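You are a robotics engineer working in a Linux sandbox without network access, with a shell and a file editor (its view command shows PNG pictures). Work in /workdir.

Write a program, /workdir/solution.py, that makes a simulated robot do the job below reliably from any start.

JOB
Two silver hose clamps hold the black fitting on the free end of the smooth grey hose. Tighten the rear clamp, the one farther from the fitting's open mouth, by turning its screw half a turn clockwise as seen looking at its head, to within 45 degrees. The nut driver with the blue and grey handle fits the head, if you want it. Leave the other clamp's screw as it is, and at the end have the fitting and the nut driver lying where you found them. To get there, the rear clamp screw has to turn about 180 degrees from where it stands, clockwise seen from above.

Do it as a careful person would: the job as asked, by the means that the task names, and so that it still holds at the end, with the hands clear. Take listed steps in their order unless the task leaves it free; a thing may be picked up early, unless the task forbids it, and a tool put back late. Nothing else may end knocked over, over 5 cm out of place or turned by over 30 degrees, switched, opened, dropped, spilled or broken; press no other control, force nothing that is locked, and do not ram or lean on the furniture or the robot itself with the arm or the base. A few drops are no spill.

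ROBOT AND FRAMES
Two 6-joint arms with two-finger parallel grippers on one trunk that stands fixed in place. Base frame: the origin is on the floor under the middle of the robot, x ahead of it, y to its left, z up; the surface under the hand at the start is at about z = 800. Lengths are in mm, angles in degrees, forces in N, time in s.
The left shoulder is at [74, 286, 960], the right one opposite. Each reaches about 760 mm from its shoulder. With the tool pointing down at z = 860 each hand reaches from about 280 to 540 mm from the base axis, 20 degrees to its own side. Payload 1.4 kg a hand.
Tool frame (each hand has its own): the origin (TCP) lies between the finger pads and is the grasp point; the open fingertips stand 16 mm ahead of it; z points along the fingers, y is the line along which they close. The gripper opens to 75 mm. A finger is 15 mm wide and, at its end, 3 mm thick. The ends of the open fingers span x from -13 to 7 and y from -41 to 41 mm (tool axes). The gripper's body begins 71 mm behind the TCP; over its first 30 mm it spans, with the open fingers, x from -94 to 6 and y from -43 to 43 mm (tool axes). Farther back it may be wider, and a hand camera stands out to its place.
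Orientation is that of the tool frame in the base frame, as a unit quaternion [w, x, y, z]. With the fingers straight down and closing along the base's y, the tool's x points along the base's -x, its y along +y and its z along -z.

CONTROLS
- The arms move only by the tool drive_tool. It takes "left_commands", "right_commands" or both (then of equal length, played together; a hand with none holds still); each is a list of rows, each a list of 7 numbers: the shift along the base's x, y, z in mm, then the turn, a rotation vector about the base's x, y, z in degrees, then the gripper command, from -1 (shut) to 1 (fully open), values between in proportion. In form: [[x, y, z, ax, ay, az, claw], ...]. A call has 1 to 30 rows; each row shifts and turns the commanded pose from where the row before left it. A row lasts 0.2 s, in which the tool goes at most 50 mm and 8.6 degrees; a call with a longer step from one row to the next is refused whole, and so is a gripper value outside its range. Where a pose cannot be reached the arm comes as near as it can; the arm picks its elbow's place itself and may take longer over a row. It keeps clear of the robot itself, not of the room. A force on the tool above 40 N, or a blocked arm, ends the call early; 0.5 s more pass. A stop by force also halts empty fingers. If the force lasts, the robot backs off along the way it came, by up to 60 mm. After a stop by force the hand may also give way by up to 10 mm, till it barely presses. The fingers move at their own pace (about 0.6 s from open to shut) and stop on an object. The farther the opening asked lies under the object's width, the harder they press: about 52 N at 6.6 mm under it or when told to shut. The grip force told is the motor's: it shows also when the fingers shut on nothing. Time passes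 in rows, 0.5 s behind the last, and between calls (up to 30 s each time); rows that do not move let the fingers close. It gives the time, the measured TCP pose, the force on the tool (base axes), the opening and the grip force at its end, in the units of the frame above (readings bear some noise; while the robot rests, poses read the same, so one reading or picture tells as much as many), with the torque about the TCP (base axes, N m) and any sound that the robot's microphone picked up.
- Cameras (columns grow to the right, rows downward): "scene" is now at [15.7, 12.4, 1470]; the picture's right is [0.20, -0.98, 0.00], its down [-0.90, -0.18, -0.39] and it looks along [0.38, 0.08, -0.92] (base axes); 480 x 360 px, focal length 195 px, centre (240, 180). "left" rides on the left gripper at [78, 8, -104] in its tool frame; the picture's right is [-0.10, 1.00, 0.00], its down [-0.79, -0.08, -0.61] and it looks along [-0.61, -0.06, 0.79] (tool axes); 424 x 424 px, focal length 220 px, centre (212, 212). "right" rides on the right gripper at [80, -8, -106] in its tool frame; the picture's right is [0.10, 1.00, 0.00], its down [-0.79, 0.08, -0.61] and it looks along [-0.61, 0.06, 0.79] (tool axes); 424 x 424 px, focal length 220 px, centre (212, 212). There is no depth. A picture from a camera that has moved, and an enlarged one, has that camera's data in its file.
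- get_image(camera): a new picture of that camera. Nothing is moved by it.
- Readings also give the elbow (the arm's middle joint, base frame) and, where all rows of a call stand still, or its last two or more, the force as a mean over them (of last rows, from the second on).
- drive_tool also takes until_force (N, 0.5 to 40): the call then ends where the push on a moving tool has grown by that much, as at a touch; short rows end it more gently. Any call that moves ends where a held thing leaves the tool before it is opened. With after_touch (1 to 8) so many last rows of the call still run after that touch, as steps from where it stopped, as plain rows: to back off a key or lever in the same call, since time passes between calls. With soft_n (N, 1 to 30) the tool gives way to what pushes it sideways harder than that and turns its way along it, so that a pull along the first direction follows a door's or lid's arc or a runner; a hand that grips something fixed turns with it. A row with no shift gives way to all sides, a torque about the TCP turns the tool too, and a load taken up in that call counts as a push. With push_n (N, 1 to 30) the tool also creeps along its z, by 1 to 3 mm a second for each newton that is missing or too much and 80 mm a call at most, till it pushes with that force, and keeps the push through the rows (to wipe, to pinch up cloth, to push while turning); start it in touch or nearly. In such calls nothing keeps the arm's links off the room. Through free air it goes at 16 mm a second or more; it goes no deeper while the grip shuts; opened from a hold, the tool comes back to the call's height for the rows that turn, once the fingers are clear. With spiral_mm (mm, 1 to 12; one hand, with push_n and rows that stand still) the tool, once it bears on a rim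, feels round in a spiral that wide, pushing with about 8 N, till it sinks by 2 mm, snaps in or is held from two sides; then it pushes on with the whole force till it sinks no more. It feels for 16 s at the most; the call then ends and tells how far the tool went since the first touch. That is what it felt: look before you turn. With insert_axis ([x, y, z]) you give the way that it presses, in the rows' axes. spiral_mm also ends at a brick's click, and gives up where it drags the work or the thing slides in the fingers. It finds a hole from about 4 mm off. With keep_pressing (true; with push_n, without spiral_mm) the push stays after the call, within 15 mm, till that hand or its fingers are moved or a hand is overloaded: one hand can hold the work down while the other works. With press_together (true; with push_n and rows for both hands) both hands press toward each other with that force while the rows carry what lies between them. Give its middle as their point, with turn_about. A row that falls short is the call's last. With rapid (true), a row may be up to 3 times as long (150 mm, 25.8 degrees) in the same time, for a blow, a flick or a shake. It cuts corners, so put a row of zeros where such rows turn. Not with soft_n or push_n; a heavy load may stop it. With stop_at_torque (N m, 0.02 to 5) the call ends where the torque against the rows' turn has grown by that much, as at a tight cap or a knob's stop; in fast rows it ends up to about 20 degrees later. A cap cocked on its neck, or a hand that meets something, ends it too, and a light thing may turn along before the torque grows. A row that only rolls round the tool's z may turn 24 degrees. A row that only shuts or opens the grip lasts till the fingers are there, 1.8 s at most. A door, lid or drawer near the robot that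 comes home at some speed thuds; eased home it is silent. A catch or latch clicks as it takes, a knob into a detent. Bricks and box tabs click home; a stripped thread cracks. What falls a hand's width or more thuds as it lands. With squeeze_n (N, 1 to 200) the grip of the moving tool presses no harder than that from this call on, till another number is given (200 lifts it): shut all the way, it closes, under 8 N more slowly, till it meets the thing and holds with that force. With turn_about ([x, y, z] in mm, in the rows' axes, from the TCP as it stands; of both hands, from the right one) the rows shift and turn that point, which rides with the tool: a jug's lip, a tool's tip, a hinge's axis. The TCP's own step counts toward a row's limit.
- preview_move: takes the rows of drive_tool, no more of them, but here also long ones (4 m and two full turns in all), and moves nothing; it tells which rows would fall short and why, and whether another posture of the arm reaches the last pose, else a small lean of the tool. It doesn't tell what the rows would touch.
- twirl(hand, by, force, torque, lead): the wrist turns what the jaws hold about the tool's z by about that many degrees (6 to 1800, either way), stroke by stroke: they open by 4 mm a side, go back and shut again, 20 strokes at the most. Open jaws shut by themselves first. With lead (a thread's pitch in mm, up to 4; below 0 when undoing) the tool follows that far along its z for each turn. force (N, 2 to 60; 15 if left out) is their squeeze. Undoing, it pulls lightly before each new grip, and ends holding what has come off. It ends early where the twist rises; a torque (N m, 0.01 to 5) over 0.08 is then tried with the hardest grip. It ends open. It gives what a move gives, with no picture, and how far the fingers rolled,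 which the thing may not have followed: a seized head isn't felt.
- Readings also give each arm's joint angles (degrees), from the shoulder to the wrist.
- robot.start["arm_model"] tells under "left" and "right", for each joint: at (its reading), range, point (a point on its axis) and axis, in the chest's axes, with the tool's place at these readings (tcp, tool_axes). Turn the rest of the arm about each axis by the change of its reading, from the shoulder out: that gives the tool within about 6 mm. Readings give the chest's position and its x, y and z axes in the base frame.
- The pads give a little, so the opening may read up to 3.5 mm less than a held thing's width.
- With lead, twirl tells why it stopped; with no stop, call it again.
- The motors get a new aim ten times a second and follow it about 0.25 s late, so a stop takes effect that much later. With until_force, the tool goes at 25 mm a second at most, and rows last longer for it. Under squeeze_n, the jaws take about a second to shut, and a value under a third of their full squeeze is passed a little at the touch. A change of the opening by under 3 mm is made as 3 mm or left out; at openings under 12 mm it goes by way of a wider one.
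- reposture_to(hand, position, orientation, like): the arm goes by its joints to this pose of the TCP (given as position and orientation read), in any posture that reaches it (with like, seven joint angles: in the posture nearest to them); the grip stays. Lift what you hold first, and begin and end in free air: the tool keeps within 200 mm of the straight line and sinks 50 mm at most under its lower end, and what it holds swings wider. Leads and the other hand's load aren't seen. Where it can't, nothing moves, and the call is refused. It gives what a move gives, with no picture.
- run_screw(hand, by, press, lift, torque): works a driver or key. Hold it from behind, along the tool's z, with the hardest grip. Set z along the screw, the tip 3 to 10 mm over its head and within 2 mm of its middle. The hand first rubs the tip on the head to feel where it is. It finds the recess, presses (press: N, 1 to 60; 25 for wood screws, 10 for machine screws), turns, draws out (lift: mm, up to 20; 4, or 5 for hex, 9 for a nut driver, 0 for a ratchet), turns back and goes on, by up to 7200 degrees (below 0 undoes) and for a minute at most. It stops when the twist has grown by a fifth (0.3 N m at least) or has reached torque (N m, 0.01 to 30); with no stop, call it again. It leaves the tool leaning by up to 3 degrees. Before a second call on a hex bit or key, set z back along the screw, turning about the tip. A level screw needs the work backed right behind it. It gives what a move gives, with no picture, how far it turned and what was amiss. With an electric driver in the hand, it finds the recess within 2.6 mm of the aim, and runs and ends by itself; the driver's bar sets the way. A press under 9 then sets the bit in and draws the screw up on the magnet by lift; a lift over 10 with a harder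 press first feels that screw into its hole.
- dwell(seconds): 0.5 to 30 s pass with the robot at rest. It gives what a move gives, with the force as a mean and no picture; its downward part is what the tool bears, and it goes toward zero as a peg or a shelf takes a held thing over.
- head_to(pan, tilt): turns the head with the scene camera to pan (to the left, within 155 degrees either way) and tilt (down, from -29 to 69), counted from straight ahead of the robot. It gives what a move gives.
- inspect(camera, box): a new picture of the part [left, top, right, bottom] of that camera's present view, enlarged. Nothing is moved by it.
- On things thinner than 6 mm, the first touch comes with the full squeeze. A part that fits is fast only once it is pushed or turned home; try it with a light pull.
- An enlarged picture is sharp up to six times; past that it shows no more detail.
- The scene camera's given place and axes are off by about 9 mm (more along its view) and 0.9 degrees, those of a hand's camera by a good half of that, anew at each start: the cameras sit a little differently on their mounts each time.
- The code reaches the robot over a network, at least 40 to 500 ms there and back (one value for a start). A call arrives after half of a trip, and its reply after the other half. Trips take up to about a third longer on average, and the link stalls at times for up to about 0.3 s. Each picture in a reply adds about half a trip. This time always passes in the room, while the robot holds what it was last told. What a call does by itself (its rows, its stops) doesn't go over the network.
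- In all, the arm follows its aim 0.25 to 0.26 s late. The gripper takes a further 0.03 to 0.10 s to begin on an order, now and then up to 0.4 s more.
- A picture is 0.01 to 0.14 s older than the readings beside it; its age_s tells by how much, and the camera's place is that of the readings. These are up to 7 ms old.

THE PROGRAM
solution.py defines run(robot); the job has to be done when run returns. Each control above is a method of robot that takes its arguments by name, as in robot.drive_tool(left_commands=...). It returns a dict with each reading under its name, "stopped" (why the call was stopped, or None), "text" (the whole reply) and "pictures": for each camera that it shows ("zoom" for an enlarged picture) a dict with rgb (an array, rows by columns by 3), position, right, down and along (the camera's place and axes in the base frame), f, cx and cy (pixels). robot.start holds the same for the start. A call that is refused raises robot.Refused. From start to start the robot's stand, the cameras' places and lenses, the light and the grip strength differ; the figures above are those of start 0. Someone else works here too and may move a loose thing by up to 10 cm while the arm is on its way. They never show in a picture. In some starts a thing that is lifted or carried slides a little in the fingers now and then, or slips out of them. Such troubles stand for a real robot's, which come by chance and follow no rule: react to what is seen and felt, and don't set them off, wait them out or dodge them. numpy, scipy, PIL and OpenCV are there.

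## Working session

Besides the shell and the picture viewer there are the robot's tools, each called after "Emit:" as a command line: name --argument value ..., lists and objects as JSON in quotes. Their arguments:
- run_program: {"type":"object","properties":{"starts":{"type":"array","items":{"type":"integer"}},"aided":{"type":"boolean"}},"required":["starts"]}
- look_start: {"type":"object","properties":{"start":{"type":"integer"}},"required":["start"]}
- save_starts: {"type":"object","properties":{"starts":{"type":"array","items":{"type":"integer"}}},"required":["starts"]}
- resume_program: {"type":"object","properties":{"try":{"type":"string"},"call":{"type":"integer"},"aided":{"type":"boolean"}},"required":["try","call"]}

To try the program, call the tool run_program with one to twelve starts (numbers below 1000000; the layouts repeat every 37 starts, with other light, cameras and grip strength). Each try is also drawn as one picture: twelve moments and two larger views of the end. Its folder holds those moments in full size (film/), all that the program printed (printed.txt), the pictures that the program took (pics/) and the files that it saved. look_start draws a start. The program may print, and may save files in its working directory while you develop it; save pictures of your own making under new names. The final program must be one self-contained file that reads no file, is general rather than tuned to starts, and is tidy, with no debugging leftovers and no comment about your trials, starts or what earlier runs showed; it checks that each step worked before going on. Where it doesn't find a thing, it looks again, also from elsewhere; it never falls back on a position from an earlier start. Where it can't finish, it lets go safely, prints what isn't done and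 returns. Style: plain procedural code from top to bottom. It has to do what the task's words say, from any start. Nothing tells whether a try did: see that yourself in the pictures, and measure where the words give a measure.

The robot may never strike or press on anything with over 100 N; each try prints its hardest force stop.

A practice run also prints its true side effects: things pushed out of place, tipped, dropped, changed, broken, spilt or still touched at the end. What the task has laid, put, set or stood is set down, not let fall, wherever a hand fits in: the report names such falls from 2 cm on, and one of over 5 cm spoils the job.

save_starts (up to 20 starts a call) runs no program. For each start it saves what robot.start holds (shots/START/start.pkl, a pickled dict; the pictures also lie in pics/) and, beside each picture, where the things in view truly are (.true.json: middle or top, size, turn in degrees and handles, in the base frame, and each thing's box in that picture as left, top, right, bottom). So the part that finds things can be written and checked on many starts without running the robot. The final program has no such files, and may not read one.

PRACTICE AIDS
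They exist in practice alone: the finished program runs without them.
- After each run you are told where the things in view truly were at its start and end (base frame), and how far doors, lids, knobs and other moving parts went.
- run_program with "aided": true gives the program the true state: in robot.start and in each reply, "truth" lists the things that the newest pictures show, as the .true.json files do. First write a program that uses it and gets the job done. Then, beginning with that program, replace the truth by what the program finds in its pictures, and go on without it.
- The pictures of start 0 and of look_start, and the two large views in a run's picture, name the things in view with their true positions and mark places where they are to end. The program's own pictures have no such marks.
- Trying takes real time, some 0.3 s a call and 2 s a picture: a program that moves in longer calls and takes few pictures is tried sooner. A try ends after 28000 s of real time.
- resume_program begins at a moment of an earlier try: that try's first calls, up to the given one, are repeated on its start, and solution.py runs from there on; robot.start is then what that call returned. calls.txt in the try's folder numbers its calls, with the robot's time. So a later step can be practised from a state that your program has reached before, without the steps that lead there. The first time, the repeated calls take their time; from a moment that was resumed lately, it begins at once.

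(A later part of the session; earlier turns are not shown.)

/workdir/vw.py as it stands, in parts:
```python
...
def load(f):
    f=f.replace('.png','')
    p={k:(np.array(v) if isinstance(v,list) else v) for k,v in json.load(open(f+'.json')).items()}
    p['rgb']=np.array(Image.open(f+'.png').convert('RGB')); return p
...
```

Emit:
run_program --starts '[9,2]'

```text
start 9: the program ran to its end; ended at 118 s after 111 calls; force stops 0; side effects: none; picture: runs/014_start9/film.png
truly, at the start (base frame, mm): rear clamp screw middle [365.0, -102.0, 835.0], turned to 0.0 degrees (shut 0.0, open 1980.0); front clamp screw middle [369.0, -93.0, 808.0], turned to 0.0 degrees (shut 0.0, open 720.0); cam adapter middle [378.0, -81.0, 816.0], turned -174.0 degrees; outlet hose middle [499.0, -120.0, 851.0]; nut driver middle [300.0, 312.0, 816.0], turned 90.0 degrees; timber offcut middle [590.0, -164.0, 818.0], turned 90.0 degrees; gauge coupler first cam lever middle [459.0, 341.0, 818.0], turned to 0.0 degrees (shut 0.0, open 125.0); gauge coupler second cam lever middle [510.0, 343.0, 818.0], turned to 0.0 degrees (shut 0.0, open 125.0); gauge coupler middle [482.0, 390.0, 827.0], turned -177.0 degrees; pump wire middle [691.0, -182.0, 824.0]
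truly, at the end (base frame, mm): rear clamp screw middle [365.0, -100.0, 835.0], turned to 177.1 degrees (shut 0.0, open 1980.0); nut driver middle [300.0, 312.0, 816.0], turned 90.0 degrees; gauge coupler first cam lever middle [459.0, 341.0, 818.0], turned to 0.0 degrees (shut 0.0, open 125.0); cam adapter middle [378.0, -79.0, 816.0], turned -175.0 degrees; front clamp screw middle [369.0, -91.0, 808.0], turned to 0.0 degrees (shut 0.0, open 720.0); gauge coupler middle [482.0, 390.0, 827.0], turned -177.0 degrees; gauge coupler second cam lever middle [510.0, 343.0, 818.0], turned to 0.0 degrees (shut 0.0, open 125.0); outlet hose middle [499.0, -119.0, 851.0]; hose clamp middle [572.0, 461.0, 809.0], turned -170.0 degrees; clamp tray middle [600.0, 465.0, 815.0], turned 90.0 degrees; hose clamp middle [621.0, 417.0, 809.0], turned 100.0 degrees; hose clamp middle [621.0, 507.0, 809.0], turned -70.0 degrees; timber offcut middle [590.0, -164.0, 818.0], turned 90.0 degrees; battery plug middle [535.0, 688.0, 893.0], turned 90.0 degrees; strainer bowl middle [728.0, 405.0, 875.0], turned 90.0 degrees; supply valve lever middle [705.0, 495.0, 864.0], turned to 0.0 degrees (shut 0.0, open 90.0)
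truly, parts that move: rear clamp screw turns from 0 (shut) to 1980 (open) degrees: 0 at the start, 0 to 177.1 on the way, 177.1 at the end; front clamp screw turns from 0 (shut) to 720 (open) degrees: 0 at the start, 0 to 0 on the way, 0 at the end; gauge coupler first cam lever turns from 0 (shut) to 125 (open) degrees: 0 at the start, 0 to 0 on the way, 0 at the end; gauge coupler second cam lever turns from 0 (shut) to 125 (open) degrees: 0 at the start, 0 to 0 on the way, 0 at the end; supply valve lever turns from 0 (shut) to 90 (open) degrees: 0 at the start, 0 to 0 on the way, 0 at the end; pump outlet clamp screw turns from 0 (shut) to 720 (open) degrees: 630 at the start, 630 to 630 on the way, 630 at the end
The rear clamp screw is turned by 177 degrees.

start 2: the program ran to its end; ended at 114 s after 109 calls; force stops 0; side effects: none; picture: runs/014_start2/film.png
truly, at the start (base frame, mm): rear clamp screw middle [415.0, -152.0, 835.0], turned to 0.0 degrees (shut 0.0, open 1980.0); front clamp screw middle [419.0, -143.0, 808.0], turned to 0.0 degrees (shut 0.0, open 720.0); cam adapter middle [428.0, -131.0, 816.0], turned -175.0 degrees; outlet hose middle [549.0, -170.0, 851.0]; nut driver middle [350.0, 262.0, 816.0], turned 90.0 degrees; timber offcut middle [640.0, -214.0, 818.0], turned 90.0 degrees; gauge coupler first cam lever middle [509.0, 291.0, 818.0], turned to 0.0 degrees (shut 0.0, open 125.0); gauge coupler middle [532.0, 340.0, 827.0], turned -177.0 degrees; test valve lever middle [516.0, 365.0, 845.0], turned to 0.0 degrees (shut 0.0, open 90.0)
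truly, at the end (base frame, mm): rear clamp screw middle [414.0, -155.0, 835.0], turned to 177.3 degrees (shut 0.0, open 1980.0); nut driver middle [350.0, 262.0, 816.0], turned 90.0 degrees; test valve lever middle [516.0, 365.0, 845.0], turned to 0.0 degrees (shut 0.0, open 90.0); gauge coupler first cam lever middle [509.0, 291.0, 818.0], turned to 0.0 degrees (shut 0.0, open 125.0); front clamp screw middle [419.0, -145.0, 808.0], turned to 0.0 degrees (shut 0.0, open 720.0); cam adapter middle [427.0, -134.0, 816.0], turned -174.0 degrees; gauge coupler middle [532.0, 340.0, 827.0], turned -177.0 degrees; dust cap second cam lever middle [499.0, 498.0, 818.0], turned to -0.0 degrees (shut 0.0, open 125.0); dust cap middle [525.0, 501.0, 818.0], turned -10.0 degrees; dust cap first cam lever middle [549.0, 489.0, 818.0], turned to -0.0 degrees (shut 0.0, open 125.0); outlet hose middle [549.0, -171.0, 851.0]; hose clamp middle [622.0, 410.0, 809.0], turned -170.0 degrees; clamp tray middle [650.0, 415.0, 815.0], turned 90.0 degrees; hose clamp middle [671.0, 367.0, 809.0], turned 100.0 degrees; worn rubber gasket middle [605.0, 550.0, 802.0], turned 90.0 degrees; hose clamp middle [671.0, 457.0, 809.0], turned -70.0 degrees
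truly, parts that move: rear clamp screw turns from 0 (shut) to 1980 (open) degrees: 0 at the start, 0 to 177.3 on the way, 177.3 at the end; front clamp screw turns from 0 (shut) to 720 (open) degrees: 0 at the start, 0 to 0 on the way, 0 at the end; gauge coupler first cam lever turns from 0 (shut) to 125 (open) degrees: 0 at the start, 0 to 0 on the way, 0 at the end; test valve lever turns from 0 (shut) to 90 (open) degrees: 0 at the start, 0 to 0 on the way, 0 at the end; dust cap second cam lever turns from 0 (shut) to 125 (open) degrees: -0 at the start, -0 to -0 on the way, -0 at the end; dust cap first cam lever turns from 0 (shut) to 125 (open) degrees: -0 at the start, -0 to -0 on the way, -0 at the end; pump outlet clamp screw turns from 0 (shut) to 720 (open) degrees: 630 at the start, 630 to 630 on the way, 630 at the end
The rear clamp screw is turned by 177 degrees.
```

```bash
cd /workdir && for s in 9 2; do grep -h "STROKE\|rolled\|TURNED\|seen" runs/014_start$s/log.txt | cut -c1-130; done
```

```text
  seen 0.90 slot -0.1 (17.4) head [ 0.2  2.6 35.4] rel [ 0.1 -0.  -0.3] t [ 364.6 -111.   838.6]
  seen 0.92 slot 0.4 (9.6) head [ 1.8  0.5 27.6] rel [ 0.  -0.2  0.1] t [ 364.9 -110.6  839. ]
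  seen 0.92 slot 0.1 (13.5) head [ 1.   1.5 21.8] rel [ 0.1 -0.1  0.3] t [ 364.8 -110.4  838.7]
  seen 0.90 slot 0.4 (13.8) head [ 0.1  0.9 15.9] rel [0.3 0.3 0.2] t [ 365.5 -110.1  838.8]
  seen 0.91 slot 0.2 (15.5) head [ 0.6 -0.2 13.2] rel [0.3 0.2 0.2] t [ 365.5 -109.8  839. ]
STROKE -0 by 50 w 6.5 56.8 [-2.2, -2.3, 1.6] 0.01
  rolled [-0.2  0.4 48.9] shift [0.5 0.2 2.6] w 6.5 [3.6, 3.0, 2.8] -0.04
  seen 0.94 slot 47.5 (46.0) head [ 2.2  0.6 33.2] rel [-0.4 -0.3  0.1] t [ 363.4 -108.6  839.3]
TURNED 47.5 [ 363.4 -108.6  839.3]
  seen 0.93 slot 47.5 (40.1) head [-0.8  0.3 26.3] rel [ -0.2  -0.1 -12.6] t [ 363.9 -108.7  840.4]
  seen 0.93 slot 47.8 (39.2) head [ 1.3 -1.8 22.7] rel [ -0.4  -0.5 -12.6] t [ 364.4 -108.7  840.4]
  seen 0.91 slot 47.5 (31.3) head [ 2.  -2.6 17.5] rel [ -0.4  -0.8 -13.1] t [ 365.2 -109.5  840.6]
  seen 0.90 slot 48.4 (37.7) head [ 0.9 -1.5 16.7] rel [ -0.2  -0.3 -13.2] t [ 365.5 -109.6  840.2]
  seen 0.92 slot 47.9 (35.7) head [ 0.2 -0.3 13.7] rel [ -0.3  -0.4 -13.2] t [ 365.5 -109.5  840. ]
STROKE -13 by 63 w 6.5 56.8 [0.0, 0.8, 1.4] 0.03
  rolled [ 0.2  0.5 61.3] shift [1.  0.9 3.1] w 6.5 [-2.3, 0.6, 1.1] -0.04
  seen 0.91 slot -73.3 (32.4) head [ 3.   0.3 35.4] rel [0.  0.1 0.1] t [ 363.9 -108.5  838.9]
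TURNED 106.8 [ 363.9 -108.5  838.9]
  seen 0.91 slot -72.7 (35.3) head [ 0.1  0.3 26.3] rel [ -0.1  -0.2 -13.7] t [ 364.3 -108.2  840.4]
  seen 0.91 slot -72.8 (41.0) head [ 0.1 -1.1 21.8] rel [ -0.1  -0.2 -13.9] t [ 364.8 -108.9  840.4]
  seen 0.90 slot -71.9 (6.6) head [ 0.7 -2.1 16.4] rel [  0.1  -0.2 -14. ] t [ 365.5 -109.2  840.2]
  seen 0.90 slot -72.3 (3.1) head [-0.5 -2.3 13.8] rel [ -0.   -0.2 -14.2] t [ 366.2 -109.5  840.3]
STROKE -13 by 63 w 6.5 56.9 [-0.6, 0.3, 1.9] 0.03
  rolled [-0.2  0.7 61.8] shift [0.1 1.8 2.9] w 6.5 [5.7, 5.0, 0.6] -0.12
  seen 0.92 slot -14.5 (30.9) head [ 2.4  1.9 33.2] rel [ 0.3 -0.   0.2] t [ 363.6 -107.3  839.3]
TURNED 165.6 [ 363.6 -107.3  839.3]
  seen 0.91 slot -13.7 (15.3) head [ 1.9 -1.  25.7] rel [ -0.   -0.6 -14.9] t [ 364.  -107.4  840.8]
  seen 0.91 slot -13.7 (13.6) head [ 1.2 -1.7 21.5] rel [ -0.1  -0.8 -15. ] t [ 364.7 -107.7  840.7]
  seen 0.90 slot -14.1 (2.9) head [ 1.4 -3.  17.8] rel [ -0.1  -1.  -15.2] t [ 365.8 -108.7  840.2]
  seen 0.91 slot -13.6 (4.8) head [-0.4 -0.7 16.1] rel [  0.   -0.5 -15.4] t [ 365.8 -108.5  840.2]
  seen 0.88 slot -13.3 (3.4) head [ 1.5 -0.2 15.5] rel [ -0.1  -0.8 -15.3] t [ 365.6 -108.7  840.1]
  seen 0.89 slot -13.6 (4.7) head [ 1.5 -0.5 14.7] rel [ -0.2  -0.9 -15.3] t [ 365.7 -108.6  840. ]
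  seen 0.91 slot -13.5 (2.9) head [ 1.2 -0.1 12.5] rel [ -0.2  -0.8 -15.4] t [ 365.9 -108.5  840.1]
STROKE -15 by 14 w 6.5 57.0 [-0.4, 0.8, 3.0] 0.00
  rolled [ 0.1  0.3 13. ] shift [0.4 0.5 0.9] w 6.5 [0.4, 2.5, 2.1] -0.11
  seen 0.93 slot -2.8 (8.7) head [ 3.6  1.7 34.5] rel [0.2 0.4 0.2] t [ 363.3 -107.6  839.2]
TURNED 177.3 [ 363.3 -107.6  839.2]
  seen 0.92 slot -0.1 (4.0) head [-1.7 -2.3 34.9] rel [-0.2  0.2 -0.5] t [ 409.7 -154.   831.2]
  seen 0.92 slot -0.0 (5.5) head [ 0.2 -1.5 27.1] rel [-0.   0.4 -0.2] t [ 410.2 -154.2  831.6]
  seen 0.94 slot -0.2 (10.2) head [ 2.2 -1.  22.3] rel [-0.1 -0.   0. ] t [ 410.2 -154.1  831.8]
  seen 0.91 slot -0.2 (9.0) head [ 1.4 -0.5 15.4] rel [0. 0. 0.] t [ 410.3 -154.   832. ]
  seen 0.89 slot -0.1 (10.8) head [ 0.8 -0.3 13.6] rel [-0.1 -0.1 -0. ] t [ 410.4 -154.4  832. ]
STROKE -0 by 50 w 6.5 56.1 [-3.4, -0.4, 0.9] 0.05
  rolled [ 0.3  0.  49. ] shift [-1.3 -0.3  0.1] w 6.5 [4.2, 2.7, 4.0] -0.13
  seen 0.94 slot 47.1 (29.4) head [ 3.7 -0.1 35. ] rel [-0.2 -0.2  1.2] t [ 408.9 -154.   831.7]
TURNED 47.3 [ 408.9 -154.   831.7]
  seen 0.92 slot 48.1 (25.1) head [ 2.1  0.5 28.1] rel [  0.3  -0.8 -12.8] t [ 408.3 -154.7  832.1]
  seen 0.91 slot 47.5 (32.6) head [ 1.7 -0.6 23.3] rel [  0.3  -0.8 -13. ] t [ 408.2 -155.   832. ]
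  seen 0.91 slot 47.5 (28.4) head [ 0.6 -1.8 16.5] rel [  0.2  -0.8 -13.4] t [ 408.7 -156.   832.6]
  seen 0.89 slot 47.7 (11.5) head [-0.  -2.8 14. ] rel [  0.3  -0.8 -13.5] t [ 409.2 -156.9  832.6]
  seen 0.90 slot 47.5 (11.8) head [ 0.3 -2.4 13.7] rel [  0.4  -0.8 -13.8] t [ 409.3 -157.3  832.6]
STROKE -13 by 63 w 6.5 55.7 [-1.9, -0.4, 1.2] 0.05
  rolled [-0.4  0.1 62.1] shift [-1.9 -0.6  0.9] w 6.5 [0.8, 0.5, 1.3] -0.07
  seen 0.93 slot -73.7 (35.2) head [ 1.4  1.7 33.8] rel [-0.2  0.5  0.1] t [ 408.8 -154.   831.8]
TURNED 106.5 [ 408.8 -154.   831.8]
  seen 0.89 slot -73.9 (25.1) head [ 1.  -0.3 26.1] rel [  0.3  -0.2 -13.2] t [ 408.2 -155.2  832.5]
  seen 0.89 slot -73.4 (31.6) head [ 1.9 -1.4 22.8] rel [  0.1  -0.7 -13.4] t [ 408.5 -156.1  832.7]
  seen 0.90 slot -73.3 (5.6) head [ 1.6 -2.6 17.1] rel [  0.1  -0.8 -13.8] t [ 409.1 -157.2  832.4]
  seen 0.88 slot -73.3 (6.6) head [-0.6 -2.5 14.7] rel [  0.1  -0.5 -13.8] t [ 409.3 -157.5  832.9]
  seen 0.90 slot -72.6 (19.6) head [-0.7 -0.5 14.9] rel [  0.1  -0.  -13.8] t [ 409.4 -157.4  832.5]
  seen 0.93 slot -72.6 (12.2) head [-1.  -0.1 13.6] rel [  0.3   0.  -13.8] t [ 409.5 -157.4  832.6]
STROKE -14 by 64 w 6.5 55.7 [-2.5, -1.4, 0.5] -0.01
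  rolled [ 0.2  0.5 62.6] shift [-2.1  0.2  0.4] w 6.5 [2.4, 1.8, 2.4] -0.09
  seen 0.93 slot -13.8 (16.1) head [ 2.4  2.8 35.5] rel [-0.1  0.2  0.3] t [ 408.2 -153.8  832.1]
TURNED 166.4 [ 408.2 -153.8  832.1]
  seen 0.90 slot -13.8 (9.2) head [ 3.4 -1.7 29. ] rel [ -0.1  -0.8 -14. ] t [ 407.8 -155.5  832.5]
  seen 0.91 slot -13.5 (12.7) head [ 1.  -3.2 23.4] rel [ -0.1  -0.5 -14.3] t [ 408.6 -156.9  832.1]
  seen 0.92 slot -13.5 (11.2) head [ 0.3 -3.3 22.2] rel [ -0.2  -0.4 -14.5] t [ 408.9 -157.5  832.6]
  seen 0.90 slot -13.3 (7.8) head [ 0.5 -2.  21.6] rel [ -0.3  -0.6 -14.7] t [ 409.1 -157.6  832.8]
  seen 0.94 slot -13.3 (9.6) head [ 2.4 -1.  18.3] rel [ -0.3  -0.9 -14.6] t [ 409.  -157.5  832.7]
  seen 0.92 slot -12.4 (4.7) head [ 0.9  0.1 13.7] rel [ -0.3  -0.6 -14.5] t [ 409.5 -157.7  832.6]
STROKE -14 by 14 w 6.5 55.8 [0.3, 0.8, 1.5] -0.01
  rolled [ 0.2  0.3 12.6] shift [-0.2 -0.4  0.6] w 6.5 [-0.1, 1.6, 1.7] -0.07
  seen 0.93 slot -3.1 (6.3) head [ 0.4  2.7 33.3] rel [ 0.2  0.9 -0.5] t [ 408.6 -154.7  832.7]
TURNED 177.1 [ 408.6 -154.7  832.7]
```

View /workdir/runs/014_start9/film.png

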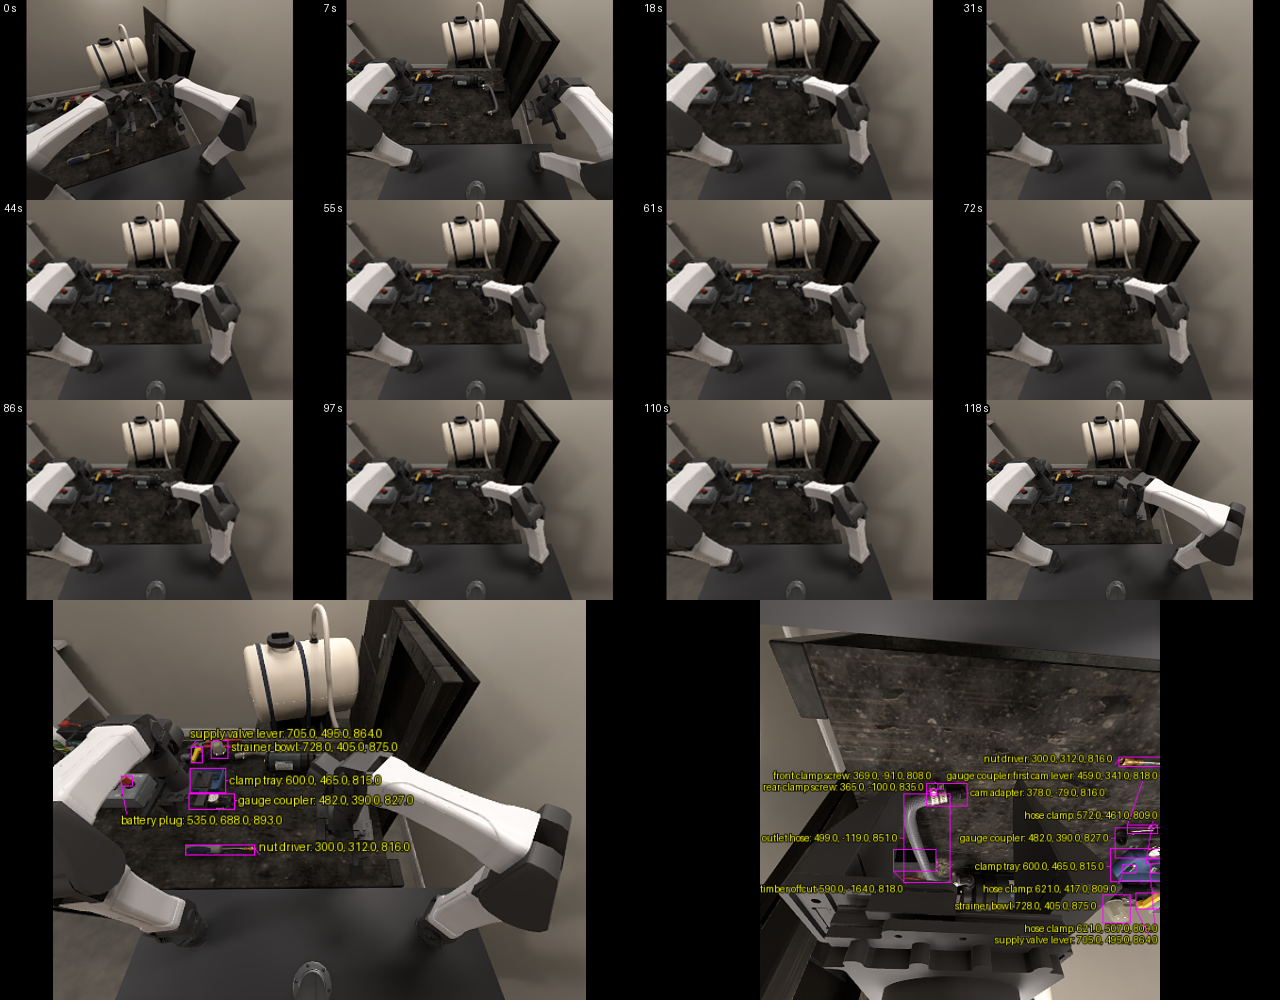

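```bash
cd /workdir && python3 - <<'E'
import pickle,numpy as np
np.set_printoptions(precision=2,suppress=True)
for s in (9,2):
    K=pickle.load(open(f'runs/014_start{s}/kept.pkl','rb'))
    A=np.array([(p['position']-p['hand'][0])@p['hand'][1] for p,st,r in K if 'hand' in p]); print(A.mean(0),A.std(0),np.abs(A-A.mean(0)).max(0))
print(K[3][2]); print({k:type(v) for k,v in K[3][0].items()})
import glob
R=[pickle.load(open(f,'rb')) for f in sorted(glob.glob('shots/*/start.pkl'))]
print(np.ptp([r['right_orientation'] for r in R],axis=0),np.ptp([r['left_orientation'] for r in R],axis=0)); print(sorted({tuple(np.round(r['right_position'],-1)) for r in R})[::3]); print([list(r['pictures']) for r in R][:2])
E
head -30 runs/014_start9/calls.txt | cut -c1-160
```

```text
[  79.41   -8.47 -106.74] [0.26 0.26 0.2 ] [0.79 0.63 0.56]
[  79.97   -8.14 -106.84] [0.28 0.27 0.18] [0.78 0.64 0.4 ]
{'stopped': None, 't': 15.0, 'left_position': [317.8, 330.9, 1000.1], 'left_orientation': [-0.002, -0.001, 1.0, 0.003], 'left_force': [-2.1, -0.6, -1.1], 'left_moment': [0.03, 0.07, 0.04], 'left_width': 74.9, 'left_finger_force': 0.0, 'left_joint angles': [-5.6, 7.0, 0.0, 92.6, 80.6, 90.4, -5.5], 'left_elbow': [112.2, 305.1, 1222.0], 'right_position': [418.9, -133.3, 923.8], 'right_orientation': [0.081, -0.076, 0.988, -0.109], 'right_force': [-9.1, -4.3, -3.0], 'right_moment': [0.07, -0.01, -0.03], 'right_width': 74.9, 'right_finger_force': 0.1, 'right_joint angles': [29.2, 34.8, 0.0, 71.9, 70.1, 105.3, 20.0], 'right_elbow': [209.1, -216.9, 1176.9], "right joints allow a turn about the tool's z of": [100.0, -140.0], 'chest position': [-0.3, 0.1, 960.0], 'chest axes': [[1.0, 0.0, 0.0], [0.0, 1.0, 0.0], [0.0, 0.0, 1.0]], 'head pan, tilt': [0.0, 55.0]}
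{'position': <class 'numpy.ndarray'>, 'right': <class 'numpy.ndarray'>, 'down': <class 'numpy.ndarray'>, 'along': <class 'numpy.ndarray'>, 'f': <class 'float'>, 'cx': <class 'float'>, 'cy': <class 'float'>, 'age_s': <class 'float'>, 'rgb': <class 'numpy.ndarray'>, 'free': <class 'numpy.ndarray'>, 'hand': <class 'tuple'>}
[0.01 0.01 0.   0.01] [0.01 0.   0.   0.01]
[(np.float64(230.0), np.float64(-500.0), np.float64(990.0)), (np.float64(280.0), np.float64(-180.0), np.float64(990.0)), (np.float64(280.0), np.float64(-170.0), np.float64(990.0)), (np.float64(290.0), np.float64(-160.0), np.float64(1030.0)), (np.float64(300.0), np.float64(-250.0), np.float64(990.0)), (np.float64(310.0), np.float64(-250.0), np.float64(990.0)), (np.float64(320.0), np.float64(-230.0), np.float64(990.0)), (np.float64(330.0), np.float64(-220.0), np.float64(990.0)), (np.float64(340.0), np.float64(-250.0), np.float64(990.0))]
[['scene', 'right', 'left'], ['scene', 'right', 'left']]
1 2.8 s drive_tool
2 4.0 s drive_tool
3 5.9 s drive_tool
4 7.2 s head_to
5 7.4 s get_image
6 7.6 s inspect
7 9.6 s inspect
8 13.3 s drive_tool
9 15.4 s drive_tool
10 15.5 s inspect
11 16.3 s inspect
12 18.4 s drive_tool
13 19.2 s drive_tool
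14 20.1 s drive_tool
15 20.2 s inspect
16 21.9 s drive_tool
17 22.7 s drive_tool
18 22.9 s inspect
19 24.5 s drive_tool
20 25.3 s drive_tool
21 26.1 s drive_tool
22 26.3 s inspect
23 28.4 s drive_tool
24 29.2 s drive_tool
25 29.4 s inspect
26 31.2 s drive_tool
27 31.3 s inspect
28 33.0 s drive_tool
29 33.8 s drive_tool
30 34.0 s inspect
```

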